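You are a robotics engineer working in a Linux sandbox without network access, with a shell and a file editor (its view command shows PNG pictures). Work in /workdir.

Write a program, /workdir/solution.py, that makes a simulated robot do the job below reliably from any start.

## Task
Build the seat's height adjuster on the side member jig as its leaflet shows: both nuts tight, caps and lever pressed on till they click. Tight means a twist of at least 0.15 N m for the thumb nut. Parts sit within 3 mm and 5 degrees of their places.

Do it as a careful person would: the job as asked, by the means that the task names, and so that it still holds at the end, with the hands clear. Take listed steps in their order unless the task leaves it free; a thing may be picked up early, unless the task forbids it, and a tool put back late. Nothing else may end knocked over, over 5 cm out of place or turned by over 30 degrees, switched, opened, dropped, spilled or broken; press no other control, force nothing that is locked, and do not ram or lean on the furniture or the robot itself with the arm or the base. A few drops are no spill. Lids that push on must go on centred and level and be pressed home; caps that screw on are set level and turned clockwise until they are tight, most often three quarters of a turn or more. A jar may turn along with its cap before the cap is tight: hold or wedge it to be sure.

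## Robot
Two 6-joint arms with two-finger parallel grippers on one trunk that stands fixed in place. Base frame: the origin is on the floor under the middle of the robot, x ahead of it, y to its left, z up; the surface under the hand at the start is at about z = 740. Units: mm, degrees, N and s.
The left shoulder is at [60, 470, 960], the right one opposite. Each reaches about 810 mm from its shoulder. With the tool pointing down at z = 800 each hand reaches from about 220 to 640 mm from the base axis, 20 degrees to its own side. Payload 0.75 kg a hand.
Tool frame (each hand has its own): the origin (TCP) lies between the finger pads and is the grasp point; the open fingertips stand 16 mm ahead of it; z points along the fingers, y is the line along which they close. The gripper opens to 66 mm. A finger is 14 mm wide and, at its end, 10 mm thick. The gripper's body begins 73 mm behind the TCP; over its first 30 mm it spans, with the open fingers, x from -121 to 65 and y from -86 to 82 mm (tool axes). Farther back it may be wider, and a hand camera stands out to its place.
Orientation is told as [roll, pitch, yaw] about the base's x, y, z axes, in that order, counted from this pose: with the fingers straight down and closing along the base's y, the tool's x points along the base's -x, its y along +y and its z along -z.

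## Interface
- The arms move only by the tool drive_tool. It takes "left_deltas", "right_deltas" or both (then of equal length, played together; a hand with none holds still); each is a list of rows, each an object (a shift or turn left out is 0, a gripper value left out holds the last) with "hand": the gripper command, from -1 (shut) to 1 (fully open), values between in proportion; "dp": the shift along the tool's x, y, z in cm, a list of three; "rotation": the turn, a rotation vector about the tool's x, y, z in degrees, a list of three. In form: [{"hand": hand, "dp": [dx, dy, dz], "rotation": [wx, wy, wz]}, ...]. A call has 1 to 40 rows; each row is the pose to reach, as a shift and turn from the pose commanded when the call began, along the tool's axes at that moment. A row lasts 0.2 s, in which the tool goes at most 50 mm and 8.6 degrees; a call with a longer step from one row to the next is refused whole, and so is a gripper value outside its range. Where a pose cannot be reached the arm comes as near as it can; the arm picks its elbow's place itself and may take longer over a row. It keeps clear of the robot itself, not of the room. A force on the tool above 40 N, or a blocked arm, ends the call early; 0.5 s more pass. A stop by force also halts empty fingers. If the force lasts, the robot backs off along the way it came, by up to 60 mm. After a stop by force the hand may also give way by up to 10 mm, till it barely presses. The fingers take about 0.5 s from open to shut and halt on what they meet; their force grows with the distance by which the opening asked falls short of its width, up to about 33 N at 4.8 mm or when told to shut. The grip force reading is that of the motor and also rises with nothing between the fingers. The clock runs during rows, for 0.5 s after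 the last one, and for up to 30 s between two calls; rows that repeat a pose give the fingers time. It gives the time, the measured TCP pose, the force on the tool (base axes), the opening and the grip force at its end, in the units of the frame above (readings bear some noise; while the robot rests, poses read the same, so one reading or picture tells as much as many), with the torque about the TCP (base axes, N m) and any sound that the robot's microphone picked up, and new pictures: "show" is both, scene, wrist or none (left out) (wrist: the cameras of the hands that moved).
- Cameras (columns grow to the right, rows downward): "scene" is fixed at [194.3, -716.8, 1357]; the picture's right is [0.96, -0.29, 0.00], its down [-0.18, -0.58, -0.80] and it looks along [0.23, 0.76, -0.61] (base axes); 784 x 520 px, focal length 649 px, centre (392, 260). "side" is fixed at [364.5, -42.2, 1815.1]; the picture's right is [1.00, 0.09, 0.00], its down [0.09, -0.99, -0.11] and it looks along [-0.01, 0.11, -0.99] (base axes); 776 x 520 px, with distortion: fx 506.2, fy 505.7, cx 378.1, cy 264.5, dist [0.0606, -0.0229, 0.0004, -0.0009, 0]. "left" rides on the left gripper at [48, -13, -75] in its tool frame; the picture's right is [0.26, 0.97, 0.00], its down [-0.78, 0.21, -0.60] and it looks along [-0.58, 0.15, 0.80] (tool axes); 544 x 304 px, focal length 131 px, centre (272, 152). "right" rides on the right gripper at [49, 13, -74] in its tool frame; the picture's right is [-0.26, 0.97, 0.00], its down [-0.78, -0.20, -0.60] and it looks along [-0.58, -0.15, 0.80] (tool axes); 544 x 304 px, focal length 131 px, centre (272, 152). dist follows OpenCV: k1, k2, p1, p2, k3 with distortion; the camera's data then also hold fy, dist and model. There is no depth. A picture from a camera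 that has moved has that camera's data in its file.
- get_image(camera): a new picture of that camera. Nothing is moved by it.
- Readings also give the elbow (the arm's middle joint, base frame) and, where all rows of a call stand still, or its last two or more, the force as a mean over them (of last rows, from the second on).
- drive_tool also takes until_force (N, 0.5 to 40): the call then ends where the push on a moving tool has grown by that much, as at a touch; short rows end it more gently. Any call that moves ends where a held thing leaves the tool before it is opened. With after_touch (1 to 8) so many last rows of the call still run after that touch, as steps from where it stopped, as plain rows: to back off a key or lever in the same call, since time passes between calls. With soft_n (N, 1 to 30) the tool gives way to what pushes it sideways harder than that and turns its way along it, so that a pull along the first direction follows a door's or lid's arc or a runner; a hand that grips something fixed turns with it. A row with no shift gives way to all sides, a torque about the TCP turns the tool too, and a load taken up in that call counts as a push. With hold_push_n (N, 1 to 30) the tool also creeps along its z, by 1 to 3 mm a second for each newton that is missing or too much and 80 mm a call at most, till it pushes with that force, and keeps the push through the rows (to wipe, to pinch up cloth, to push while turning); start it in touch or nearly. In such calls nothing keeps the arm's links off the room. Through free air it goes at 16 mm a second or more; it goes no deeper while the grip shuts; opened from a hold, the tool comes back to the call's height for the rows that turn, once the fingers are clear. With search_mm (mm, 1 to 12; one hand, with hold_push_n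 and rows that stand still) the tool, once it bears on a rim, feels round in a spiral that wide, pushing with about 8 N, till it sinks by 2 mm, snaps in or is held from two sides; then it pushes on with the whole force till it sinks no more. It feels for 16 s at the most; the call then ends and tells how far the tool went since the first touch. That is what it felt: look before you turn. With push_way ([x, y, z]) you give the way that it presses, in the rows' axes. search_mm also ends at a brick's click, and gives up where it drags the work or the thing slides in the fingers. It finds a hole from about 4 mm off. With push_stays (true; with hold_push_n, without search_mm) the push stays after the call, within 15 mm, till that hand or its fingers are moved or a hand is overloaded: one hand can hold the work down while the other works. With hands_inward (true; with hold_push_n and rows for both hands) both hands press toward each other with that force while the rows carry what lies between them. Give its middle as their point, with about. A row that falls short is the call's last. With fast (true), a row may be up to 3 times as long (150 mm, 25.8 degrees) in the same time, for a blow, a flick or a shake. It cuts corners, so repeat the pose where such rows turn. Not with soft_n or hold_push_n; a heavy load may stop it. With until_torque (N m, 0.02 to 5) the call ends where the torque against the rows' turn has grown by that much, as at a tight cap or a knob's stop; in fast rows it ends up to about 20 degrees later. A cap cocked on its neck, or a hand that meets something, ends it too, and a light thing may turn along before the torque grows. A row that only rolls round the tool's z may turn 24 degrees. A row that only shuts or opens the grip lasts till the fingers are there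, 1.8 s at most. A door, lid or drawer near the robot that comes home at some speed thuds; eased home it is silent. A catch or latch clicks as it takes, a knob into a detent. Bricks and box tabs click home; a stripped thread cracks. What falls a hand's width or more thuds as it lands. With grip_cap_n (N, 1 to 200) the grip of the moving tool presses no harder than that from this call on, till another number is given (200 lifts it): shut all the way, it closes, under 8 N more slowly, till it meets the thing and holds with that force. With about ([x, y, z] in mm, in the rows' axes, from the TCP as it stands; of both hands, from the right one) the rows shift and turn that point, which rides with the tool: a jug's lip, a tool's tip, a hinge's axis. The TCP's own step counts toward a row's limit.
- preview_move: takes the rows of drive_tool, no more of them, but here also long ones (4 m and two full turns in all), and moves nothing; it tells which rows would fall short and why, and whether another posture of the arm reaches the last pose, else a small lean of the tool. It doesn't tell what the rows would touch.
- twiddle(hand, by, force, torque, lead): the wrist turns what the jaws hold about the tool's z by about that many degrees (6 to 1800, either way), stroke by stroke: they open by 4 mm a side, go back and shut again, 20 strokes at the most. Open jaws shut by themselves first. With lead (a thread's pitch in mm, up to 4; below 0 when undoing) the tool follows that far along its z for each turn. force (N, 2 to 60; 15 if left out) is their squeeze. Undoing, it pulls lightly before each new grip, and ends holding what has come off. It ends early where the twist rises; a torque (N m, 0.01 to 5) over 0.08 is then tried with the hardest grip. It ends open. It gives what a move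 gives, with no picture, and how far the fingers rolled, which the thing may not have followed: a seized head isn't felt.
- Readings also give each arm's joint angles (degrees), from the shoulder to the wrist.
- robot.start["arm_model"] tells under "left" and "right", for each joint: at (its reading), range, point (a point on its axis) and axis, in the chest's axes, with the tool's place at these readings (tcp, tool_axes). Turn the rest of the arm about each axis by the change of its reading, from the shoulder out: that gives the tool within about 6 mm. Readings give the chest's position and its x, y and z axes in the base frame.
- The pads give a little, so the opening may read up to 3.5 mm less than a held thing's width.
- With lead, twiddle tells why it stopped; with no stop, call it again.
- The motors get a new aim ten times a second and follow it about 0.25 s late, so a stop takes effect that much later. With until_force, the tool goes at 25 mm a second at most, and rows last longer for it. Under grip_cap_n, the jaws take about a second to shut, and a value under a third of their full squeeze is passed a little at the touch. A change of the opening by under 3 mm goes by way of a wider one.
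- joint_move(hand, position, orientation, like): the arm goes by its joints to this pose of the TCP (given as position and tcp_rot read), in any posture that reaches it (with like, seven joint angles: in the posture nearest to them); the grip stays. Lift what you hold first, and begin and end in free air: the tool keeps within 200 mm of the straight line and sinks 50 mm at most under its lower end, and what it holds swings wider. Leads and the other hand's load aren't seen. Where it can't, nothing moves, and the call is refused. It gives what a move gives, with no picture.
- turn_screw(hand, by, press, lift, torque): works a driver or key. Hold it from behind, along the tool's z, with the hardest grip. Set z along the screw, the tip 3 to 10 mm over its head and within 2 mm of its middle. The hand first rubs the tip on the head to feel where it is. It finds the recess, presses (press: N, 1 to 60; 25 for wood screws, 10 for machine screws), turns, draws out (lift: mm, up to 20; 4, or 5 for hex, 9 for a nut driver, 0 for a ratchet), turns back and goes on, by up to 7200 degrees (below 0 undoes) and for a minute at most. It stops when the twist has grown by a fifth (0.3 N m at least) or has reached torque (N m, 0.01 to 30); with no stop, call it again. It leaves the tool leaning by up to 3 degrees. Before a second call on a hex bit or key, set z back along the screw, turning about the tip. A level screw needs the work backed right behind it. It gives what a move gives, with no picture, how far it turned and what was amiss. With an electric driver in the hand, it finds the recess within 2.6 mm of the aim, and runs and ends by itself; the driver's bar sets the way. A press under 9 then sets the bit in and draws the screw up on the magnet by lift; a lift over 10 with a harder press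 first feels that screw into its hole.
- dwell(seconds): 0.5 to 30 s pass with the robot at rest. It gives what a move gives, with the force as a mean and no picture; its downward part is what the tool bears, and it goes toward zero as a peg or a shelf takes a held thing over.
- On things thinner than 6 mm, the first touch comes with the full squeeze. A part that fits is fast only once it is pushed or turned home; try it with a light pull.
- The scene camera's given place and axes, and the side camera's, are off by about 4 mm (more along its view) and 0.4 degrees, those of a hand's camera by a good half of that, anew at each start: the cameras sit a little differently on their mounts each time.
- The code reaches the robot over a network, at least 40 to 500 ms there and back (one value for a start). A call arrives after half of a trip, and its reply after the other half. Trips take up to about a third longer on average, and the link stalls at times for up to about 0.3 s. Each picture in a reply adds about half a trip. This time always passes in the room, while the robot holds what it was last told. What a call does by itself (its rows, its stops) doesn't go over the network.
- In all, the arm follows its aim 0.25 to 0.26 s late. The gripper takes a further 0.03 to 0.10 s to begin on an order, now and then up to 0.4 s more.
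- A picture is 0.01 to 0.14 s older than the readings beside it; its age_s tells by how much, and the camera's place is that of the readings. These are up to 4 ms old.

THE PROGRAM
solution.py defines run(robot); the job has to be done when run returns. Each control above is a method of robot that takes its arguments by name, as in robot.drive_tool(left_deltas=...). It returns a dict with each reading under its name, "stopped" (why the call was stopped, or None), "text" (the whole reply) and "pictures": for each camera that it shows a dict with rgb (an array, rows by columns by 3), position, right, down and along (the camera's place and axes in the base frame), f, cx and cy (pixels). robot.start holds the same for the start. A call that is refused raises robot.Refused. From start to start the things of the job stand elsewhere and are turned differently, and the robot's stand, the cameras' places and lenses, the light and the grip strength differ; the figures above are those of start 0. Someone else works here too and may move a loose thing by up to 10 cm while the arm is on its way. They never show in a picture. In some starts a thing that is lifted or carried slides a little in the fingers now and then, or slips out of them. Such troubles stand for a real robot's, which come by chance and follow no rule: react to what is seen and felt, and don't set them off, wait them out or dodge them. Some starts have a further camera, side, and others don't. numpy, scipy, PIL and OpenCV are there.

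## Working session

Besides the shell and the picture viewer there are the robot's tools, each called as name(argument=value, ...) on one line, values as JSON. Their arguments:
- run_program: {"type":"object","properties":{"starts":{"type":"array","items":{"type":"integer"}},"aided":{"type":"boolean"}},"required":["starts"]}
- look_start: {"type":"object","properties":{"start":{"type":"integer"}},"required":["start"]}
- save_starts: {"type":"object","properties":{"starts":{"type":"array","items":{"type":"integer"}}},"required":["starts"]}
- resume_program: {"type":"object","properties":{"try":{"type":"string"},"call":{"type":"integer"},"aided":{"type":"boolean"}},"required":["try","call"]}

Start 0 reads:
t: 0.0
left_position: [439.8, 306.1, 1025.6]
left_tcp_rot: [0.1, 0.6, -0.1]
left_wrist_force: [1.7, -0.7, 0.0]
left_ft_torque: [0.04, 0.06, 0.01]
left_finger_gap: 66.0
left_gripper_force: 0.1
left_joint angles: [23.3, 11.1, 0.0, 82.3, 0.1, 87.3, 23.2]
left_elbow: [167.3, 424.3, 1243.5]
right_position: [349.6, -54.6, 1026.8]
right_tcp_rot: [-0.6, 0.5, 0.1]
right_wrist_force: [0.9, 0.8, 0.4]
right_ft_torque: [-0.06, 0.0, -0.02]
right_finger_gap: 65.9
right_gripper_force: 0.0
right_joint angles: [55.1, 32.9, 0.0, 48.1, 0.1, 99.9, 54.9]
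right_elbow: [185.3, -295.6, 1178.4]
chest position: [-0.1, 0.0, 960.1]
chest axes: [[1.0, 0.0, 0.0], [0.0, 1.0, 0.0], [0.0, 0.0, 1.0]]
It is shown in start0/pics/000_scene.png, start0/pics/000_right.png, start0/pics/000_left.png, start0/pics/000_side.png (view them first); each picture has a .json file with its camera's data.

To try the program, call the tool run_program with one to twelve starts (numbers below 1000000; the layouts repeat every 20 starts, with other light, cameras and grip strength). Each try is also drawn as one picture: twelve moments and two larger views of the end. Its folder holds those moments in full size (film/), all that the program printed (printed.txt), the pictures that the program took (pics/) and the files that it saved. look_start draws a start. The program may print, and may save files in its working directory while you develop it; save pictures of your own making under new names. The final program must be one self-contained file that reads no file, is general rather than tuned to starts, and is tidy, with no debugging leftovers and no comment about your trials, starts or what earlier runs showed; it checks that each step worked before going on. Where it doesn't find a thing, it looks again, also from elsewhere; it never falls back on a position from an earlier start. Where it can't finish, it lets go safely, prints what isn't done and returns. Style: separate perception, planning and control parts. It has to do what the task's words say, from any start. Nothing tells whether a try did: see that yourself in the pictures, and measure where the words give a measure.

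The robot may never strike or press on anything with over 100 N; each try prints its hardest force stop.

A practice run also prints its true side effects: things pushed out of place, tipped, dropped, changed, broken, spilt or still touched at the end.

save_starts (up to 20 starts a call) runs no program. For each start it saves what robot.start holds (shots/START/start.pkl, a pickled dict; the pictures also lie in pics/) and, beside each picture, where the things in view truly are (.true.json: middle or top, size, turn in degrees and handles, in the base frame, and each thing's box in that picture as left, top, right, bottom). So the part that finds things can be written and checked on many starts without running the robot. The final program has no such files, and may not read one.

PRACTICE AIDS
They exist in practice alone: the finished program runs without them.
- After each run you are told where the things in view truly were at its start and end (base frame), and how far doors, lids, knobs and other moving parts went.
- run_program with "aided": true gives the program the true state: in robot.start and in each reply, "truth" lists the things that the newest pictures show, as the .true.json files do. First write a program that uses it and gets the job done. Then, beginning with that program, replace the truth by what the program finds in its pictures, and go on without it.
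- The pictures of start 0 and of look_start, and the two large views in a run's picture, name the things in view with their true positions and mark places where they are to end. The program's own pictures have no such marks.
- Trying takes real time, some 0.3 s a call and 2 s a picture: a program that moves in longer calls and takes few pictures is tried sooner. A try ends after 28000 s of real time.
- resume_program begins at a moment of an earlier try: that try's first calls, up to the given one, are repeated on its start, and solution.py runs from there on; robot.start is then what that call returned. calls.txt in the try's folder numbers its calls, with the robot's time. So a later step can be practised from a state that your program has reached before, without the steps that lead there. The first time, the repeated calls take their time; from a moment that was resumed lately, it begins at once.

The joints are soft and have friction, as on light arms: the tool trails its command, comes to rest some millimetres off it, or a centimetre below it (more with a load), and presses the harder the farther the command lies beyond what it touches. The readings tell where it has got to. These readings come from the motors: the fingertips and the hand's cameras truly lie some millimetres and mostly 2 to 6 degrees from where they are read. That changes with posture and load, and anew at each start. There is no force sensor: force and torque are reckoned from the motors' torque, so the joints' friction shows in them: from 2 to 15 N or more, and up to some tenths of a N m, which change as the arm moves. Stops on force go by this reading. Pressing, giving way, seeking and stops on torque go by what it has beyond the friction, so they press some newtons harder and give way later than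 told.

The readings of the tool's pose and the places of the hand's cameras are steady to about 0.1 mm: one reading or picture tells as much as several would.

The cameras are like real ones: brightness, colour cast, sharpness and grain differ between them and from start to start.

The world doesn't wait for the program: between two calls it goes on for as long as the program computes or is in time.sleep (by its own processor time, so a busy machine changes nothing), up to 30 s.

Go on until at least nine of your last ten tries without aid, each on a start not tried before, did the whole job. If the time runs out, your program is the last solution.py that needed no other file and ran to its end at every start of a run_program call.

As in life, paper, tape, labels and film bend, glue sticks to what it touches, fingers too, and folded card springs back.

```bash
cd /workdir; ls -laR . | head -60; nproc; free -g; python3 -c "import numpy, scipy, cv2, PIL; print(numpy.__version__, scipy.__version__, cv2.__version__, PIL.__version__)"; python3 --version
```

```text
.:
total 16
drwxr-xr-x  4 agent agent 4096 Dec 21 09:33 .
drwxr-xr-x 22 root  root  4096 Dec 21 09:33 ..
drwxr-xr-x  2 agent agent 4096 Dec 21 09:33 pics
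drwxr-xr-x  3 agent agent 4096 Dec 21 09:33 start0

./pics:
total 8
drwxr-xr-x 2 agent agent 4096 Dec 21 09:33 .
drwxr-xr-x 4 agent agent 4096 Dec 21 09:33 ..

./start0:
total 12
drwxr-xr-x 3 agent agent 4096 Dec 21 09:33 .
drwxr-xr-x 4 agent agent 4096 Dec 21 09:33 ..
drwxr-xr-x 2 agent agent 4096 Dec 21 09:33 pics

./start0/pics:
total 1512
drwxr-xr-x 2 agent agent   4096 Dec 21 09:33 .
drwxr-xr-x 3 agent agent   4096 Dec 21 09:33 ..
-rw-r--r-- 1 agent agent    196 Jan  1  1970 000_left.json
-rw-r--r-- 1 agent agent 229449 Jan  1  1970 000_left.png
-rw-r--r-- 1 agent agent    198 Jan  1  1970 000_right.json
-rw-r--r-- 1 agent agent 243133 Jan  1  1970 000_right.png
-rw-r--r-- 1 agent agent    197 Jan  1  1970 000_scene.json
-rw-r--r-- 1 agent agent 548799 Jan  1  1970 000_scene.png
-rw-r--r-- 1 agent agent    274 Jan  1  1970 000_side.json
-rw-r--r-- 1 agent agent 494127 Jan  1  1970 000_side.png
2
               total        used        free      shared  buff/cache   available
Mem:               3           0           3           0           0           3
Swap:              0           0           0
2.3.5 1.16.1 4.12.0 12.3.0
Python 3.13.15
```

View /workdir/start0/pics/000_scene.png

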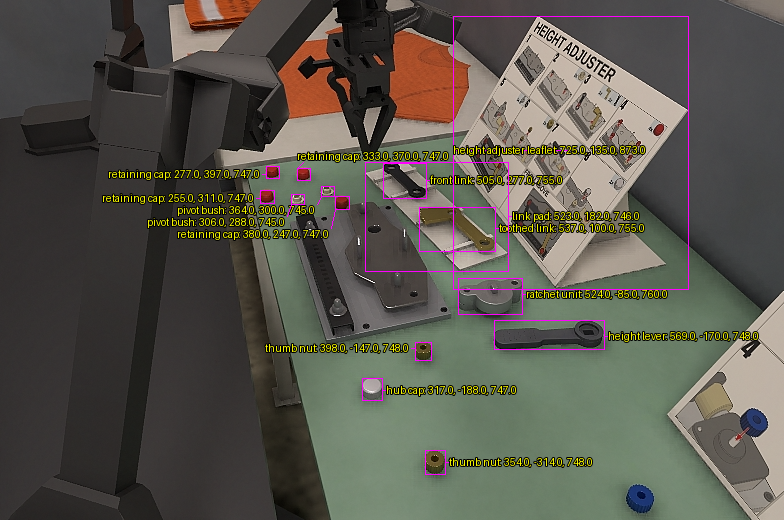

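View /workdir/start0/pics/000_side.png

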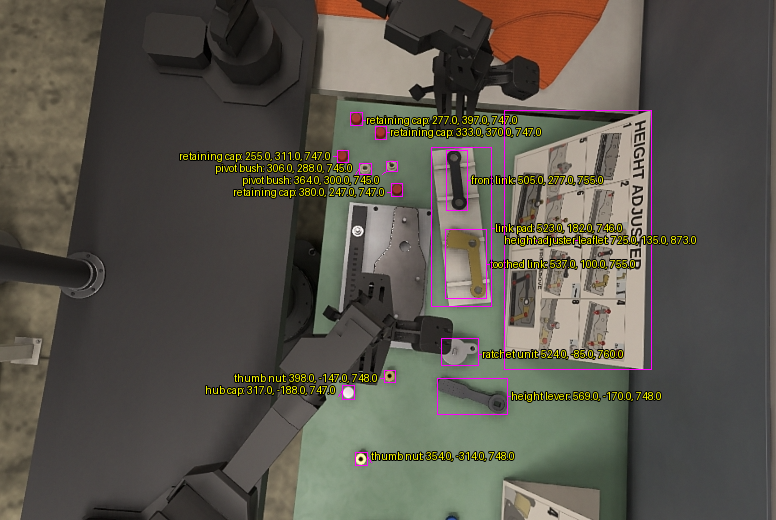

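View /workdir/start0/pics/000_left.png

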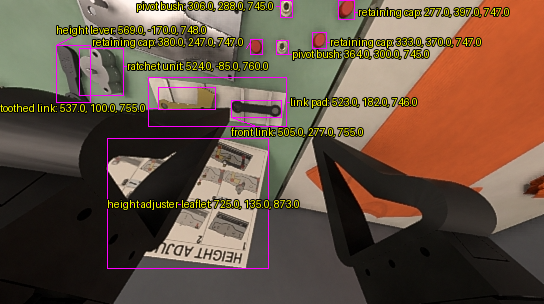

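View /workdir/start0/pics/000_right.png

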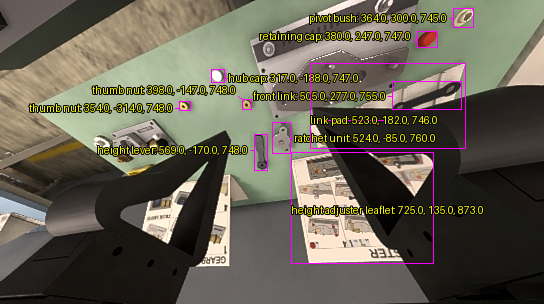

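save_starts(starts=[0,1,2,3,4,5,6,7,8,9,10,11,12,13,14,15,16,17,18,19])

```text
shots/0: start.pkl, pics/000_scene.true.json, pics/000_right.true.json, pics/000_left.true.json, pics/000_side.true.json
shots/1: start.pkl, pics/000_scene.true.json, pics/000_right.true.json, pics/000_left.true.json, pics/000_side.true.json
shots/2: start.pkl, pics/000_scene.true.json, pics/000_right.true.json, pics/000_left.true.json, pics/000_side.true.json
shots/3: start.pkl, pics/000_scene.true.json, pics/000_right.true.json, pics/000_left.true.json, pics/000_side.true.json
shots/4: start.pkl, pics/000_scene.true.json, pics/000_right.true.json, pics/000_left.true.json, pics/000_side.true.json
shots/5: start.pkl, pics/000_scene.true.json, pics/000_right.true.json, pics/000_left.true.json, pics/000_side.true.json
shots/6: start.pkl, pics/000_scene.true.json, pics/000_right.true.json, pics/000_left.true.json, pics/000_side.true.json
shots/7: start.pkl, pics/000_scene.true.json, pics/000_right.true.json, pics/000_left.true.json, pics/000_side.true.json
shots/8: start.pkl, pics/000_scene.true.json, pics/000_right.true.json, pics/000_left.true.json, pics/000_side.true.json
shots/9: start.pkl, pics/000_scene.true.json, pics/000_right.true.json, pics/000_left.true.json, pics/000_side.true.json
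shots/10: start.pkl, pics/000_scene.true.json, pics/000_right.true.json, pics/000_left.true.json, pics/000_side.true.json
shots/11: start.pkl, pics/000_scene.true.json, pics/000_right.true.json, pics/000_left.true.json, pics/000_side.true.json
shots/12: start.pkl, pics/000_scene.true.json, pics/000_right.true.json, pics/000_left.true.json, pics/000_side.true.json
shots/13: start.pkl, pics/000_scene.true.json, pics/000_right.true.json, pics/000_left.true.json, pics/000_side.true.json
shots/14: start.pkl, pics/000_scene.true.json, pics/000_right.true.json, pics/000_left.true.json, pics/000_side.true.json
shots/15: start.pkl, pics/000_scene.true.json, pics/000_right.true.json, pics/000_left.true.json, pics/000_side.true.json
shots/16: start.pkl, pics/000_scene.true.json, pics/000_right.true.json, pics/000_left.true.json, pics/000_side.true.json
shots/17: start.pkl, pics/000_scene.true.json, pics/000_right.true.json, pics/000_left.true.json, pics/000_side.true.json
shots/18: start.pkl, pics/000_scene.true.json, pics/000_right.true.json, pics/000_left.true.json, pics/000_side.true.json
shots/19: start.pkl, pics/000_scene.true.json, pics/000_right.true.json, pics/000_left.true.json, pics/000_side.true.json
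```

```bash
cd /workdir; cat start0/pics/*.json; echo; ls -R shots | head -40
```

```text
{"position": [392.2, 293.4, 1100.3], "right": [-0.2561, 0.9667, 0.0052], "down": [0.7824, 0.2041, 0.5884], "along": [0.5678, 0.1547, -0.8085], "f": 130.8, "cx": 272.0, "cy": 152.0, "age_s": 0.021}{"position": [301.5, -40.6, 1101.2], "right": [0.2523, 0.9676, -0.0126], "down": [0.7823, -0.1962, 0.5912], "along": [0.5696, -0.1589, -0.8064], "f": 130.8, "cx": 272.0, "cy": 152.0, "age_s": 0.034}{"position": [194.3, -716.8, 1357.0], "right": [0.9566, -0.2913, 0.0], "down": [-0.1764, -0.5794, -0.7957], "along": [0.2318, 0.7612, -0.6057], "f": 649.2, "cx": 392.0, "cy": 260.0, "age_s": 0.078}{"position": [364.5, -42.2, 1815.1], "right": [0.9963, 0.0857, 0.0], "down": [0.0851, -0.9897, -0.1149], "along": [-0.0098, 0.1145, -0.9934], "f": 506.2, "cx": 378.1, "cy": 264.5, "fy": 505.7, "dist": [0.0606, -0.0229, 0.0004, -0.0009, 0], "model": "radial", "age_s": 0.039}
shots:
0
1
10
11
12
13
14
15
16
17
18
19
2
3
4
5
6
7
8
9

shots/0:
pics
start.pkl

shots/0/pics:
000_left.json
000_left.png
000_left.true.json
000_right.json
000_right.png
000_right.true.json
000_scene.json
000_scene.png
000_scene.true.json
000_side.json
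000_side.png
000_side.true.json
```

```bash
cd /workdir; cat shots/0/pics/000_scene.true.json; echo; echo; cat shots/0/pics/000_side.true.json | head -c 1500; python3 -c "
import pickle
d=pickle.load(open('shots/0/start.pkl','rb'))
for k,v in d.items():
    if k=='pictures':
        for c,p in v.items(): print(c,{a:(b if a!='rgb' else b.shape) for a,b in p.items()})
    else: print(k,repr(v))
"
```

```text
{"time_s": 0.0, "things": [{"name": "pivot bush", "centre": [364.0, 300.0, 745.0], "size": [24.0, 24.0, 10.0], "yaw": 172.0, "tilt": 0, "foot_top_z": [740.0, 750.0], "box": [321, 186, 334, 196]}, {"name": "pivot bush", "centre": [306.0, 288.0, 745.0], "size": [24.0, 24.0, 10.0], "yaw": -123.0, "tilt": 0, "foot_top_z": [740.0, 750.0], "box": [291, 194, 304, 204]}, {"name": "front link", "centre": [505.0, 277.0, 755.0], "size": [131.0, 32.0, 6.0], "yaw": -79.0, "tilt": 0, "foot_top_z": [752.0, 758.0], "box": [383, 163, 426, 198]}, {"name": "toothed link", "centre": [537.0, 100.0, 755.0], "size": [152.0, 70.0, 6.0], "yaw": -79.0, "tilt": 0, "foot_top_z": [752.0, 758.0], "box": [419, 207, 495, 251]}, {"name": "ratchet unit", "centre": [524.0, -85.0, 760.0], "size": [53.0, 94.0, 41.0], "yaw": -94.0, "tilt": 0, "foot_top_z": [740.0, 781.0], "box": [458, 278, 522, 314]}, {"name": "retaining cap", "centre": [277.0, 397.0, 747.0], "size": [24.0, 24.0, 14.0], "yaw": 39.0, "tilt": 0, "foot_top_z": [740.0, 754.0], "box": [266, 166, 279, 178]}, {"name": "retaining cap", "centre": [333.0, 370.0, 747.0], "size": [24.0, 24.0, 14.0], "yaw": -93.0, "tilt": 0, "foot_top_z": [740.0, 754.0], "box": [297, 168, 310, 180]}, {"name": "retaining cap", "centre": [380.0, 247.0, 747.0], "size": [24.0, 24.0, 14.0], "yaw": 2.0, "tilt": 0, "foot_top_z": [740.0, 754.0], "box": [335, 196, 349, 209]},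 {"name": "retaining cap", "centre": [255.0, 311.0, 747.0], "size": [24.0, 24.0, 14.0], "yaw": -93.0, "tilt": 0, "foot_top_z": [740.0, 754.0], "box": [260, 190, 274, 203]}, {"name": "thumb nut", "centre": [398.0, -147.0, 748.0], "size": [22.0, 22.0, 16.0], "yaw": -121.0, "tilt": 0, "foot_top_z": [740.0, 756.0], "box": [415, 342, 431, 360]}, {"name": "thumb nut", "centre": [354.0, -314.0, 748.0], "size": [22.0, 22.0, 16.0], "yaw": 51.0, "tilt": 0, "foot_top_z": [740.0, 756.0], "box": [425, 450, 445, 474]}, {"name": "height lever", "centre": [569.0, -170.0, 748.0], "size": [147.0, 38.0, 16.0], "yaw": -13.0, "tilt": 0, "foot_top_z": [740.0, 756.0], "box": [494, 320, 604, 349]}, {"name": "hub cap", "centre": [317.0, -188.0, 747.0], "size": [26.0, 26.0, 14.0], "yaw": -75.0, "tilt": 0, "foot_top_z": [740.0, 754.0], "box": [362, 378, 382, 400]}, {"name": "link pad", "centre": [523.0, 182.0, 746.0], "size": [340.0, 90.0, 12.0], "yaw": -79.0, "tilt": 0, "foot_top_z": [740.0, 752.0], "box": [365, 162, 508, 271]}, {"name": "height adjuster leaflet", "centre": [725.0, 135.0, 873.0], "size": [420.0, 193.0, 265.0], "yaw": -90.0, "tilt": 0, "foot_top_z": [740.0, 1005.0], "box": [453, 16, 688, 289]}]}

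{"time_s": 0.0, "things": [{"name": "pivot bush", "centre": [364.0, 300.0, 745.0], "size": [24.0, 24.0, 10.0], "yaw": 172.0, "tilt": 0, "foot_top_z": [740.0, 750.0], "box": [386, 161, 397, 171]}, {"name": "pivot bush", "centre": [306.0, 288.0, 745.0], "size": [24.0, 24.0, 10.0], "yaw": -123.0, "tilt": 0, "foot_top_z": [740.0, 750.0], "box": [359, 163, 371, 174]}, {"name": "front link", "centre": [505.0, 277.0, 755.0], "size": [131.0, 32.0, 6.0], "yaw": -79.0, "tilt": 0, "foot_top_z": [752.0, 758.0], "box": [446, 150, 467, 210]}, {"name": "toothed link", "centre": [537.0, 100.0, 755.0], "size": [152.0, 70.0, 6.0], "yaw": -79.0, "tilt": 0, "foot_top_z": [752.0, 758.0], "box": [445, 229, 486, 298]}, {"name": "ratchet unit", "centre": [524.0, -85.0, 760.0], "size": [53.0, 94.0, 41.0], "yaw": -94.0, "tilt": 0, "foot_top_z": [740.0, 781.0], "box": [441, 338, 478, 365]}, {"name": "retaining cap", "centre": [277.0, 397.0, 747.0], "size": [24.0, 24.0, 14.0], "yaw": 39.0, "tilt": 0, "foot_top_z": [740.0, 754.0], "box": [350, 112, 362, 125]}, {"name": "retaining cap", "centre": [333.0, 370.0, 747.0], "size": [24.0, 24.0, 14.0], "yaw": -93.0, "tilt": 0, "foot_top_z": [740.0, 754.0], "box": [375, 126, 386, 139]}, {"name": "retaining cap", "centre": [380.0, 247.0, 747.0], "size": [24.0, 24.0, 14.0], "yaw": 2.0, "tilt": 0, "foot_top_z": [740.0, 754.0], "box": [391, 183, 402, 196]}, {"name": "retaining cap", "centre": [255.0, 311.0, 747.0], "size": [24.0, 24.0, 14.0], "yaw": -93.0, "tilt": 0stopped None
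text 't: 0.0\nleft_position: [439.8, 306.1, 1025.6]\nleft_tcp_rot: [0.1, 0.6, -0.1]\nleft_wrist_force: [1.7, -0.7, 0.0]\nleft_ft_torque: [0.04, 0.06, 0.01]\nleft_finger_gap: 66.0\nleft_gripper_force: 0.1\nleft_joint angles: [23.3, 11.1, 0.0, 82.3, 0.1, 87.3, 23.2]\nleft_elbow: [167.3, 424.3, 1243.5]\nright_position: [349.6, -54.6, 1026.8]\nright_tcp_rot: [-0.6, 0.5, 0.1]\nright_wrist_force: [0.9, 0.8, 0.4]\nright_ft_torque: [-0.06, 0.0, -0.02]\nright_finger_gap: 65.9\nright_gripper_force: 0.0\nright_joint angles: [55.1, 32.9, 0.0, 48.1, 0.1, 99.9, 54.9]\nright_elbow: [185.3, -295.6, 1178.4]\nchest position: [-0.1, 0.0, 960.1]\nchest axes: [[1.0, 0.0, 0.0], [0.0, 1.0, 0.0], [0.0, 0.0, 1.0]]'
t 0.0
left_position [439.8, 306.1, 1025.6]
left_tcp_rot [0.1, 0.6, -0.1]
left_wrist_force [1.7, -0.7, 0.0]
left_ft_torque [0.04, 0.06, 0.01]
left_finger_gap 66.0
left_gripper_force 0.1
left_joint angles [23.3, 11.1, 0.0, 82.3, 0.1, 87.3, 23.2]
left_elbow [167.3, 424.3, 1243.5]
right_position [349.6, -54.6, 1026.8]
right_tcp_rot [-0.6, 0.5, 0.1]
right_wrist_force [0.9, 0.8, 0.4]
right_ft_torque [-0.06, 0.0, -0.02]
right_finger_gap 65.9
right_gripper_force 0.0
right_joint angles [55.1, 32.9, 0.0, 48.1, 0.1, 99.9, 54.9]
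right_elbow [185.3, -295.6, 1178.4]
chest position [-0.1, 0.0, 960.1]
chest axes [[1.0, 0.0, 0.0], [0.0, 1.0, 0.0], [0.0, 0.0, 1.0]]
scene {'position': array([ 194.3, -716.8, 1357. ]), 'right': array([ 0.9566, -0.2913,  0.    ]), 'down': array([-0.1764, -0.5794, -0.7957]), 'along': array([ 0.2318,  0.7612, -0.6057]), 'f': 649.2, 'cx': 392.0, 'cy': 260.0, 'age_s': 0.078, 'rgb': (520, 784, 3)}
right {'position': array([ 301.5,  -40.6, 1101.2]), 'right': array([ 0.2523,  0.9676, -0.0126]), 'down': array([ 0.7823, -0.1962,  0.5912]), 'along': array([ 0.5696, -0.1589, -0.8064]), 'f': 130.8, 'cx': 272.0, 'cy': 152.0, 'age_s': 0.034, 'rgb': (304, 544, 3)}
left {'position': array([ 392.2,  293.4, 1100.3]), 'right': array([-0.2561,  0.9667,  0.0052]), 'down': array([0.7824, 0.2041, 0.5884]), 'along': array([ 0.5678,  0.1547, -0.8085]), 'f': 130.8, 'cx': 272.0, 'cy': 152.0, 'age_s': 0.021, 'rgb': (304, 544, 3)}
side {'position': array([ 364.5,  -42.2, 1815.1]), 'right': array([0.9963, 0.0857, 0.    ]), 'down': array([ 0.0851, -0.9897, -0.1149]), 'along': array([-0.0098,  0.1145, -0.9934]), 'f': 506.2, 'cx': 378.1, 'cy': 264.5, 'fy': 505.7, 'dist': array([ 0.0606, -0.0229,  0.0004, -0.0009,  0.    ]), 'model': 'radial', 'age_s': 0.039, 'rgb': (520, 776, 3)}
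arm_model {'left': {'at': [23.29, 11.09, 0.01, 82.28, 0.15, 87.26, 23.17], 'range': [[-175.0, 175.0], [-104.0, 70.0], [0.0, 0.0], [2.0, 178.0], [-175.0, 175.0], [-105.0, 126.0], [-175.0, 175.0]], 'point': [[60.0, 470.0, -48.0], [60.0, 470.0, 0.0], [60.0, 470.0, 0.0], [166.7, 424.1, 283.0], [350.0, 345.2, 271.2], [441.7, 305.7, 265.3], [440.6, 305.9, 160.6]], 'axis': [[0.0, 0.0, -1.0], [0.3953, 0.9185, 0.0], [0.0, 0.0, 0.0], [0.3953, 0.9185, 0.0], [-0.9169, 0.3947, 0.0587], [0.3952, 0.9186, -0.0026], [0.011, -0.0019, 0.9999]], 'slides': [False, False, False, False, False, False, False], 'tcp': [439.6, 306.1, 65.6], 'tool_axes': [[-0.9999, 0.0011, 0.0102], [0.0012, 1.0, 0.0019], [-0.0102, 0.0019, -0.9999]]}, 'right': {'at': [55.09, 32.91, 0.0, 48.06, 0.09, 99.86, 54.93], 'range': [[-175.0, 175.0], [-104.0, 70.0], [0.0, 0.0], [2.0, 178.0], [-175.0, 175.0], [-105.0, 126.0], [-175.0, 175.0]], 'point': [[60.0, -470.0, -48.1], [60.0, -470.0, 0.0], [60.0, -470.0, 0.0], [181.9, -295.3, 219.5], [294.9, -133.3, 250.9], [351.5, -52.4, 266.6], [350.5, -53.5, 161.8]], 'axis': [[0.0, 0.0, 1.0], [-0.82, 0.5723, 0.0], [0.0, 0.0, 0.0], [-0.82, 0.5723, 0.0], [0.5652, 0.8099, 0.1569], [-0.8202, 0.5721, 0.0016], [-0.0096, -0.011, -0.9999]], 'slides': [False, False, False, False, False, False, False], 'tcp': [349.6, -54.6, 66.8], 'tool_axes': [[-1.0, -0.0022, 0.0089], [-0.0023, 0.9999, -0.011], [-0.0088, -0.011, -0.9999]]}}
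```

```bash
cd /workdir; mkdir -p v; python3 -c "
import cv2
im=cv2.imread('shots/0/pics/000_scene.png')
cv2.imwrite('v/a.png',cv2.resize(im[10:300,440:700],None,fx=4,fy=4,interpolation=cv2.INTER_CUBIC))
cv2.imwrite('v/b.png',cv2.resize(im[150:420,240:620],None,fx=4,fy=4,interpolation=cv2.INTER_CUBIC))
"
```

```text
(no output)
```

View /workdir/v/a.png

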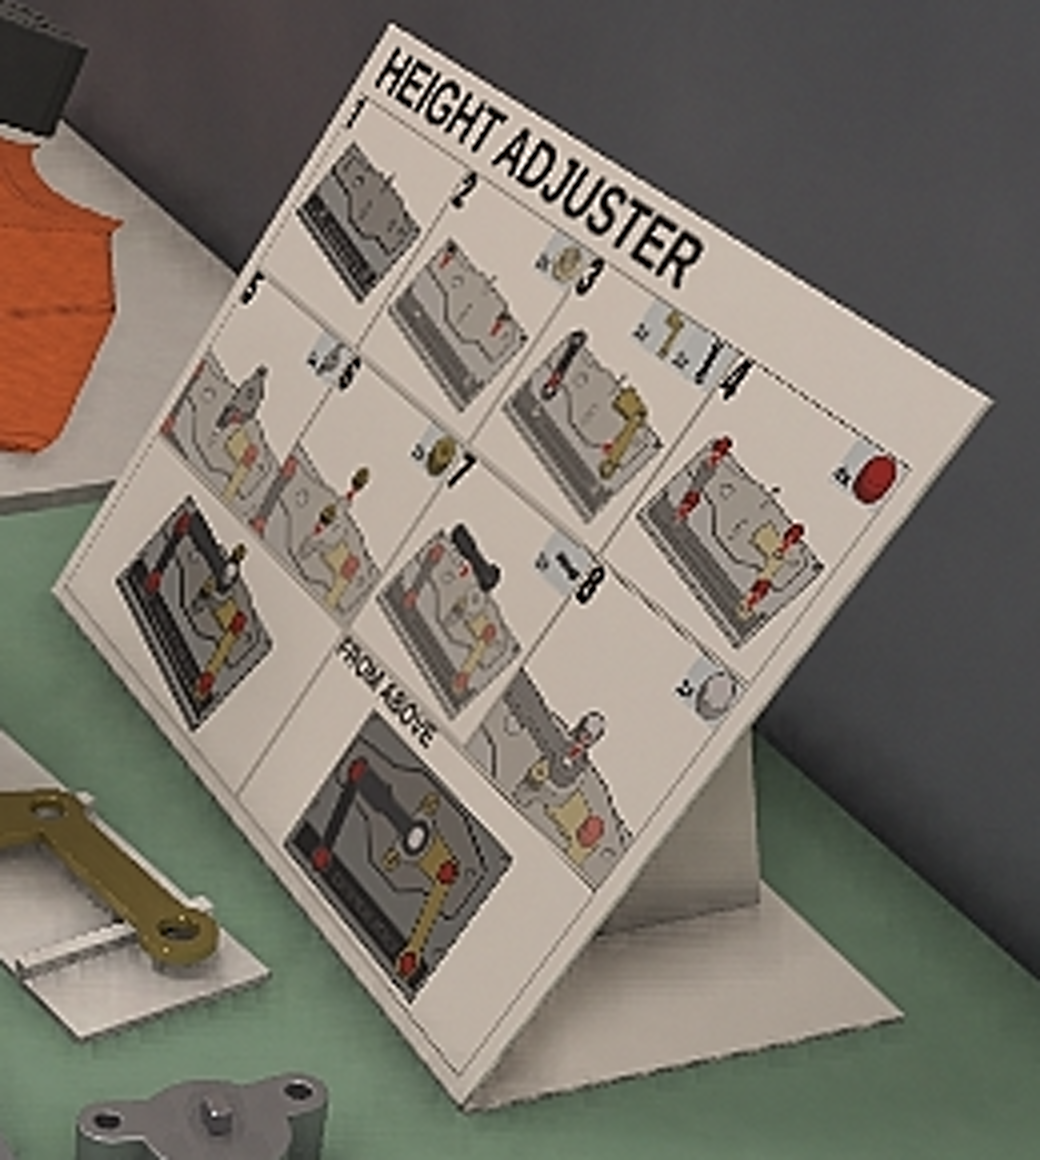

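View /workdir/v/b.png

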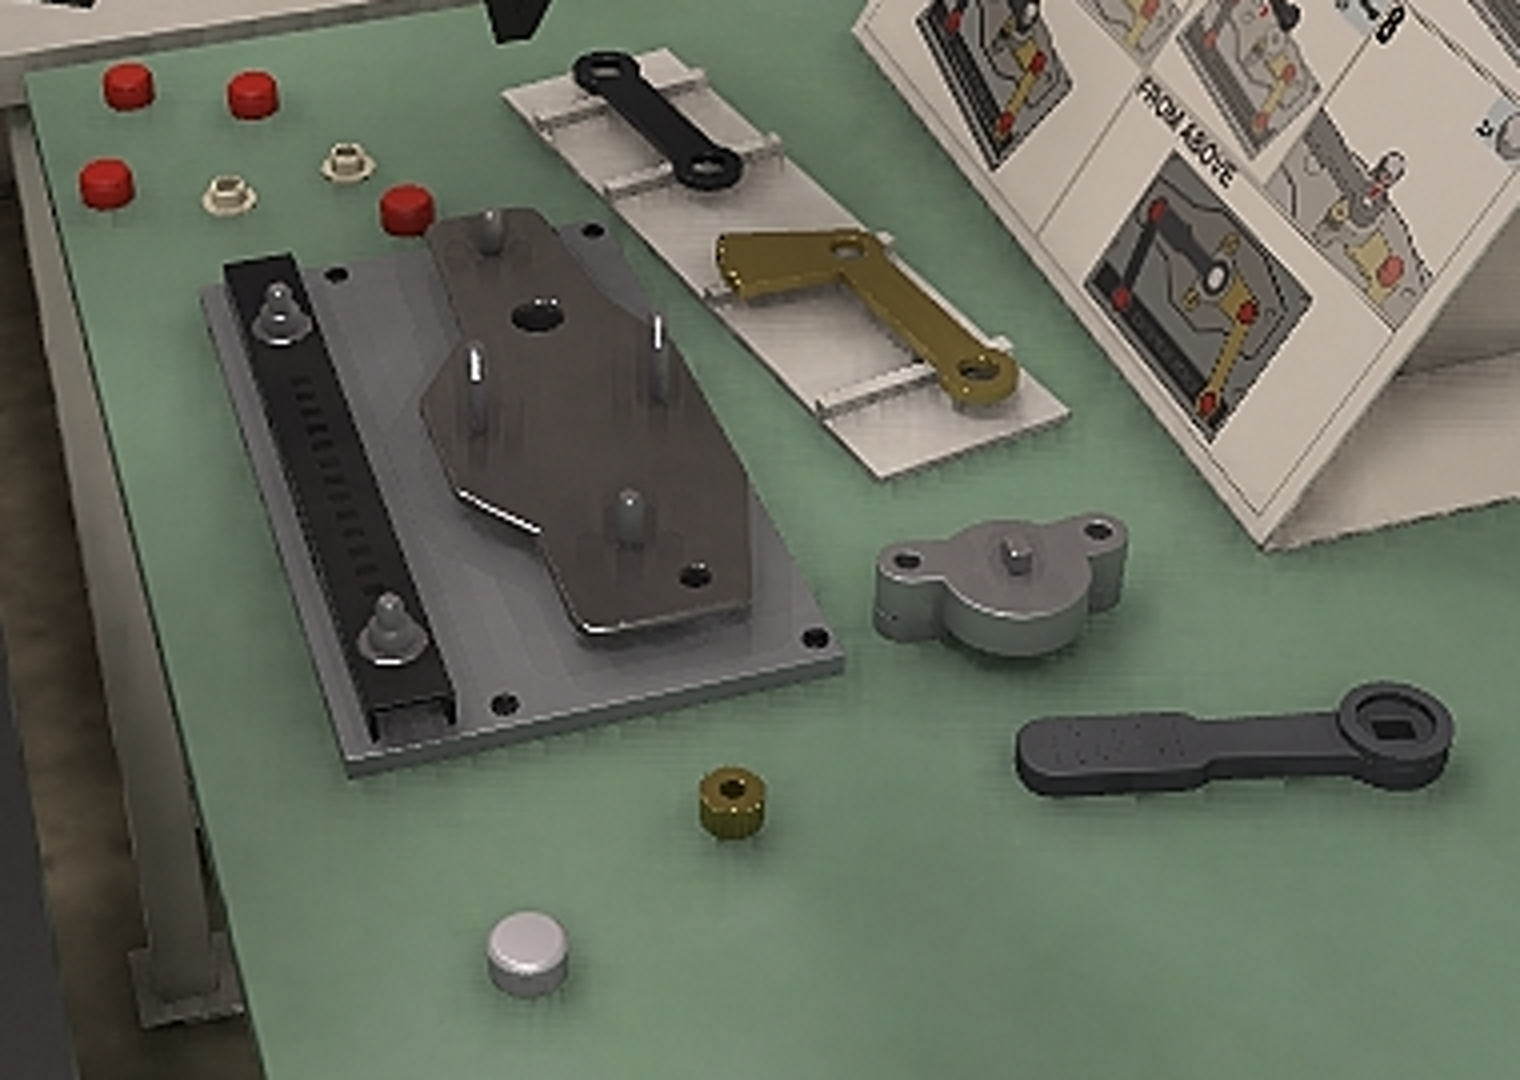

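```bash
cd /workdir; python3 -c "
import cv2, numpy as np
for k in range(0,20,4):
    ims=[cv2.imread(f'shots/{i}/pics/000_scene.png') for i in range(k,k+4)]
    print([i.shape for i in ims])
    ims=[cv2.resize(i,(784,520)) for i in ims]
    cv2.imwrite(f'v/scene{k}.png',np.vstack([np.hstack(ims[:2]),np.hstack(ims[2:])]))
"
python3 - <<'E'
import pickle,json,numpy as np
for i in range(20):
    d=pickle.load(open(f'/workdir/shots/{i}/start.pkl','rb'))
    print(i,d['left_position'],d['left_tcp_rot'],d['right_position'],d['right_tcp_rot'],d['chest position'],d['arm_model']['left']['point'][1])
    for c,p in d['pictures'].items(): print('   ',c,p['position'],p['along'],p['f'],p['rgb'].shape,p.get('dist'))
E
```

```text
[(520, 784, 3), (520, 784, 3), (520, 784, 3), (520, 784, 3)]
[(520, 784, 3), (520, 784, 3), (520, 784, 3), (520, 784, 3)]
[(520, 784, 3), (520, 784, 3), (520, 784, 3), (520, 784, 3)]
[(520, 784, 3), (520, 784, 3), (520, 784, 3), (520, 784, 3)]
[(520, 784, 3), (520, 784, 3), (520, 784, 3), (520, 784, 3)]
0 [439.8, 306.1, 1025.6] [0.1, 0.6, -0.1] [349.6, -54.6, 1026.8] [-0.6, 0.5, 0.1] [-0.1, 0.0, 960.1] [60.0, 470.0, 0.0]
    scene [ 194.3 -716.8 1357. ] [ 0.2318  0.7612 -0.6057] 649.2 (520, 784, 3) None
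    right [ 301.5  -40.6 1101.2] [ 0.5696 -0.1589 -0.8064] 130.8 (304, 544, 3) None
    left [ 392.2  293.4 1100.3] [ 0.5678  0.1547 -0.8085] 130.8 (304, 544, 3) None
    side [ 364.5  -42.2 1815.1] [-0.0098  0.1145 -0.9934] 506.2 (520, 776, 3) [ 0.0606 -0.0229  0.0004 -0.0009  0.    ]
1 [388.6, 282.7, 1057.2] [0.4, 0.5, 0.0] [351.1, -44.5, 998.7] [-0.7, 0.4, 0.1] [-0.0, -0.0, 960.0] [60.0, 470.0, 0.0]
    scene [ 190.3  745.3 1483.6] [ 0.2504 -0.6361 -0.7298] 593.7 (520, 784, 3) None
    right [ 303.4  -30.9 1073.6] [ 0.5704 -0.1632 -0.805 ] 130.8 (304, 544, 3) None
    left [ 341.8  269.2 1131.8] [ 0.5691  0.1582 -0.8069] 130.8 (304, 544, 3) None
    side [  33.    69.9 2097.7] [ 0.2863  0.0034 -0.9581] 694.1 (520, 776, 3) [ 0.0606 -0.0229  0.0004 -0.0009  0.    ]
2 [329.8, 129.3, 1017.3] [0.5, 0.4, 0.0] [337.2, -108.1, 978.0] [-0.4, 0.3, 0.1] [-0.2, -0.1, 959.9] [60.0, 470.0, 0.0]
    scene [ 176.7 -735.8 1369.3] [ 0.3108  0.778  -0.546 ] 669.0 (520, 784, 3) None
    right [ 290.4  -94.5 1052.9] [ 0.5735 -0.1577 -0.8039] 130.8 (304, 544, 3) None
    left [ 282.2  116.4 1091.2] [ 0.5713  0.1599 -0.805 ] 130.8 (304, 544, 3) None
    side [ 185.1  -69.6 1815.7] [ 0.2057  0.0767 -0.9756] 439.7 (520, 776, 3) [ 0.0606 -0.0229  0.0004 -0.0009  0.    ]
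3 [333.2, 119.5, 1045.0] [0.5, 0.5, 0.0] [307.4, -175.1, 1079.9] [-0.4, 0.4, 0.1] [-0.0, 0.1, 960.1] [60.0, 470.0, 0.0]
    scene [ 336.6 -295.6 1816.2] [ 0.0184  0.2348 -0.9719] 544.9 (520, 784, 3) None
    right [ 260.4 -162.7 1154.7] [ 0.5713 -0.1578 -0.8054] 130.8 (304, 544, 3) None
    left [ 286.7  106.2 1119.3] [ 0.5689  0.1599 -0.8067] 130.8 (304, 544, 3) None
    side [  47.2  614.7 1958.7] [ 0.2539 -0.471  -0.8448] 694.1 (520, 776, 3) [ 0.0606 -0.0229  0.0004 -0.0009  0.    ]
4 [352.7, 24.4, 975.0] [0.8, 0.5, -0.2] [349.8, -314.9, 1022.5] [-0.3, 0.4, 0.1] [0.0, -0.0, 959.9] [60.0, 470.0, 0.0]
    scene [ 105.5 -865.  1396.5] [ 0.2786  0.7145 -0.6418] 714.3 (520, 784, 3) None
    right [ 303.3 -302.4 1097.5] [ 0.573  -0.1553 -0.8047] 130.8 (304, 544, 3) None
    left [ 306.1   11.2 1048.6] [ 0.5718  0.1633 -0.804 ] 130.8 (304, 544, 3) None
    side [ 510.7 -422.9 1763.1] [-0.0976  0.2784 -0.9555] 455.9 (520, 776, 3) [ 0.0606 -0.0229  0.0004 -0.0009  0.    ]
5 [337.0, 248.1, 1106.8] [0.3, 0.5, 0.0] [348.3, -60.4, 976.6] [-0.6, 0.5, 0.1] [-0.1, -0.1, 960.1] [60.0, 470.0, 0.0]
    scene [ 176.6  831.2 1360.2] [ 0.2197 -0.7755 -0.5919] 675.2 (520, 784, 3) None
    right [ 300.6  -46.8 1051.5] [ 0.5696 -0.1602 -0.8062] 130.8 (304, 544, 3) None
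    left [ 290.1  234.4 1180.9] [ 0.5702  0.1571 -0.8063] 130.8 (304, 544, 3) None
    side [ 196.1   13.  1817.5] [ 0.2069  0.1067 -0.9725] 651.3 (520, 776, 3) [ 0.0606 -0.0229  0.0004 -0.0009  0.    ]
6 [350.5, 228.7, 1043.9] [0.5, 0.5, 0.0] [331.8, -124.3, 1049.9] [-0.5, 0.4, 0.1] [0.1, 0.1, 960.1] [60.0, 470.0, 0.0]
    scene [ 657.2 -914.7 1605.5] [-0.1791  0.7606 -0.6241] 714.3 (520, 784, 3) None
    right [ 283.9 -110.9 1125. ] [ 0.572  -0.1588 -0.8047] 130.8 (304, 544, 3) None
    left [ 303.3  215.1 1118.3] [ 0.5696  0.1592 -0.8064] 130.8 (304, 544, 3) None
    side [  45.8  373.4 2069.2] [ 0.2647 -0.1931 -0.9448] 694.1 (520, 776, 3) [ 0.0606 -0.0229  0.0004 -0.0009  0.    ]
7 [297.2, 193.0, 1107.6] [0.5, 0.4, -0.1] [349.5, -56.6, 1000.6] [-0.6, 0.5, 0.0] [-0.1, 0.2, 960.1] [60.0, 470.0, 0.0]
    scene [ 335.3  819.1 1470.1] [ 0.0718 -0.7161 -0.6943] 639.4 (520, 784, 3) None
    right [ 302.9  -43.5 1075.4] [ 0.5701 -0.1604 -0.8057] 130.8 (304, 544, 3) None
    left [ 250.6  180.3 1181.8] [ 0.5709  0.1601 -0.8052] 130.8 (304, 544, 3) None
    side [ 567.   127.5 1821.1] [-0.199   0.0041 -0.98  ] 558.5 (520, 776, 3) [ 0.0606 -0.0229  0.0004 -0.0009  0.    ]
8 [360.1, 213.2, 1055.4] [0.4, 0.5, -0.1] [331.5, -123.7, 1015.3] [-0.4, 0.5, 0.0] [-0.2, 0.1, 959.9] [60.0, 470.0, 0.0]
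    scene [ 774.7  550.4 1509. ] [-0.427  -0.5109 -0.7461] 536.8 (520, 784, 3) None
    right [ 285.3 -110.2 1090.4] [ 0.5708 -0.1584 -0.8057] 130.8 (304, 544, 3) None
    left [ 313.1  200.7 1129.3] [ 0.5705  0.1572 -0.8061] 130.8 (304, 544, 3) None
    side [  71.4 -123.9 1776.1] [ 0.291   0.1624 -0.9428] 546.4 (520, 776, 3) [ 0.0606 -0.0229  0.0004 -0.0009  0.    ]
9 [354.3, -2.5, 975.7] [0.7, 0.4, 0.0] [365.1, -476.4, 1053.2] [0.1, 0.5, -0.1] [0.2, -0.1, 960.2] [60.0, 470.0, 0.0]
    scene [-140.5  827.5 1581.4] [ 0.3368 -0.7447 -0.5761] 714.3 (520, 784, 3) None
    right [ 317.4 -463.5 1128.2] [ 0.5703 -0.1537 -0.8069] 130.8 (304, 544, 3) None
    left [ 306.7  -16.1 1049.9] [ 0.5716  0.1617 -0.8044] 130.8 (304, 544, 3) None
    side [-143.7   -4.4 2084.5] [ 0.3917 -0.1492 -0.9079] 694.1 (520, 776, 3) [ 0.0606 -0.0229  0.0004 -0.0009  0.    ]
10 [337.3, 107.5, 1027.2] [0.6, 0.5, 0.0] [359.3, -215.1, 1037.5] [-0.4, 0.4, 0.2] [-0.2, -0.1, 959.9] [60.0, 470.0, 0.0]
    scene [ 167.3 -805.4 1445.6] [ 0.2993  0.6893 -0.6597] 714.3 (520, 784, 3) None
    right [ 311.9 -202.9 1112.1] [ 0.571  -0.1568 -0.8059] 130.8 (304, 544, 3) None
    left [ 290.6   94.  1100.9] [ 0.5685  0.1607 -0.8069] 130.8 (304, 544, 3) None
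    side [ -18.1    7.9 1781.4] [ 0.3624 -0.0462 -0.9309] 592.3 (520, 776, 3) [ 0.0606 -0.0229  0.0004 -0.0009  0.    ]
11 [384.5, 290.4, 1027.9] [0.4, 0.6, -0.1] [281.8, -68.9, 1061.8] [-0.6, 0.4, 0.0] [0.0, -0.0, 960.1] [60.0, 470.0, 0.0]
    scene [  60.2 1017.5 1646. ] [ 0.2946 -0.721  -0.6272] 714.3 (520, 784, 3) None
    right [ 234.4  -54.7 1136.9] [ 0.5711 -0.1608 -0.805 ] 130.8 (304, 544, 3) None
    left [ 337.3  277.2 1102. ] [ 0.5675  0.1587 -0.808 ] 130.8 (304, 544, 3) None
    side [ 514.1  174.4 2120.4] [-0.0637 -0.05   -0.9967] 694.1 (520, 776, 3) [ 0.0606 -0.0229  0.0004 -0.0009  0.    ]
12 [350.7, 49.6, 1016.9] [0.8, 0.5, 0.0] [314.2, -353.0, 1012.8] [-0.2, 0.3, 0.1] [-0.0, 0.1, 960.0] [60.0, 470.0, 0.0]
    scene [   4.  -853.6 1434.9] [ 0.4136  0.6707 -0.6157] 653.1 (520, 784, 3) None
    right [ 267.4 -340.5 1087.7] [ 0.5735 -0.1561 -0.8042] 130.8 (304, 544, 3) None
    left [ 304.1   36.5 1091.2] [ 0.5711  0.1627 -0.8045] 130.8 (304, 544, 3) None
    side [  38.4 -469.  2122.7] [ 0.1666  0.2242 -0.9602] 684.7 (520, 776, 3) [ 0.0606 -0.0229  0.0004 -0.0009  0.    ]
13 [338.7, 246.1, 1029.4] [0.4, 0.4, -0.1] [344.6, -78.1, 976.6] [-0.6, 0.4, 0.0] [0.1, -0.1, 960.0] [60.0, 470.0, 0.0]
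    scene [ 165.7 -448.7 1639.5] [ 0.1876  0.5335 -0.8248] 597.6 (520, 784, 3) None
    right [ 297.9  -65.2 1051.3] [ 0.5719 -0.1586 -0.8048] 130.8 (304, 544, 3) None
    left [ 291.5  233.4 1103.5] [ 0.5721  0.1594 -0.8045] 130.8 (304, 544, 3) None
    side [ 314.4 -120.1 2152.1] [ 0.0119  0.1335 -0.991 ] 694.1 (520, 776, 3) [ 0.0606 -0.0229  0.0004 -0.0009  0.    ]
14 [320.1, 152.0, 1024.7] [0.7, 0.4, 0.0] [334.2, -117.4, 1038.9] [-0.5, 0.4, 0.1] [-0.1, 0.1, 960.0] [60.0, 470.0, 0.0]
    scene [ 658.1 -635.9 1552.7] [-0.2749  0.6114 -0.742 ] 615.0 (520, 784, 3) None
    right [ 287.5 -103.9 1113.6] [ 0.5726 -0.1589 -0.8043] 130.8 (304, 544, 3) None
    left [ 272.7  138.5 1099.2] [ 0.5705  0.1622 -0.8051] 130.8 (304, 544, 3) None
    side [  57.4  211.2 2150.6] [ 0.2099 -0.1217 -0.9701] 659.4 (520, 776, 3) [ 0.0606 -0.0229  0.0004 -0.0009  0.    ]
15 [381.5, 171.1, 978.2] [0.4, 0.5, 0.0] [271.0, -103.5, 1078.7] [-0.5, 0.2, 0.1] [0.1, 0.2, 960.0] [60.0, 470.0, 0.0]
    scene [ 333.3  683.2 1468.4] [ 0.0774 -0.6929 -0.7169] 611.4 (520, 784, 3) None
    right [ 223.5  -90.9 1153.6] [ 0.5742 -0.1586 -0.8032] 130.8 (304, 544, 3) None
    left [ 335.1  158.2 1052.4] [ 0.571   0.1591 -0.8054] 130.8 (304, 544, 3) None
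    side [ -35.9  226.4 2037.5] [ 0.3333 -0.1752 -0.9264] 694.1 (520, 776, 3) [ 0.0606 -0.0229  0.0004 -0.0009  0.    ]
16 [314.4, 164.3, 1059.0] [0.5, 0.4, 0.0] [272.3, -100.0, 1069.3] [-0.6, 0.3, 0.1] [-0.1, 0.1, 960.0] [60.0, 470.0, 0.0]
    scene [ 525.7 -667.1 1558.4] [-0.1375  0.6397 -0.7562] 514.2 (520, 784, 3) None
    right [ 225.6  -87.2 1144.3] [ 0.5732 -0.1593 -0.8038] 130.8 (304, 544, 3) None
    left [ 267.6  151.4 1132.9] [ 0.573   0.1604 -0.8037] 130.8 (304, 544, 3) None
    side [ 102.  -104.9 2154.2] [ 0.2245  0.1125 -0.9679] 694.1 (520, 776, 3) [ 0.0606 -0.0229  0.0004 -0.0009  0.    ]
17 [337.1, 107.1, 976.7] [0.7, 0.5, 0.0] [345.0, -236.0, 1027.1] [-0.4, 0.3, 0.1] [0.0, -0.0, 960.0] [60.0, 470.0, 0.0]
    scene [-246.1  456.3 1886. ] [ 0.4677 -0.3825 -0.7969] 714.3 (520, 784, 3) None
    right [ 297.4 -223.5 1102.2] [ 0.5725 -0.1578 -0.8045] 130.8 (304, 544, 3) None
    left [ 290.4   93.1 1050.6] [ 0.5702  0.1624 -0.8052] 130.8 (304, 544, 3) None
    side [ 198.7 -124.9 1845.1] [ 0.138   0.0068 -0.9904] 549.8 (520, 776, 3) [ 0.0606 -0.0229  0.0004 -0.0009  0.    ]
18 [338.0, 107.1, 1044.8] [0.6, 0.4, 0.0] [368.4, -198.2, 1040.1] [-0.4, 0.5, 0.1] [0.1, 0.0, 959.9] [60.0, 470.0, 0.0]
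    scene [ 789.2  850.7 1709.7] [-0.3002 -0.6301 -0.7161] 714.3 (520, 784, 3) None
    right [ 320.6 -184.5 1115. ] [ 0.5709 -0.1574 -0.8058] 130.8 (304, 544, 3) None
    left [ 290.4   93.3 1118.7] [ 0.5715  0.161  -0.8046] 130.8 (304, 544, 3) None
    side [  96.1  276.7 2112.4] [ 0.2664 -0.1865 -0.9457] 694.1 (520, 776, 3) [ 0.0606 -0.0229  0.0004 -0.0009  0.    ]
19 [266.9, 114.7, 1085.7] [0.6, 0.2, 0.1] [317.2, -157.7, 1028.3] [-0.6, 0.4, 0.1] [-0.1, 0.1, 959.9] [60.0, 470.0, 0.0]
    scene [ 219.3 -770.8 1486.2] [ 0.2379  0.6642 -0.7087] 583.4 (520, 784, 3) None
    right [ 270.7 -144.5 1103.4] [ 0.5703 -0.1588 -0.806 ] 130.8 (304, 544, 3) None
    left [ 219.5  101.7 1159.2] [ 0.5727  0.1622 -0.8036] 130.8 (304, 544, 3) None
    side [ 303.7 -329.9 2155. ] [ 0.0228  0.1766 -0.984 ] 694.1 (520, 776, 3) [ 0.0606 -0.0229  0.0004 -0.0009  0.    ]
```

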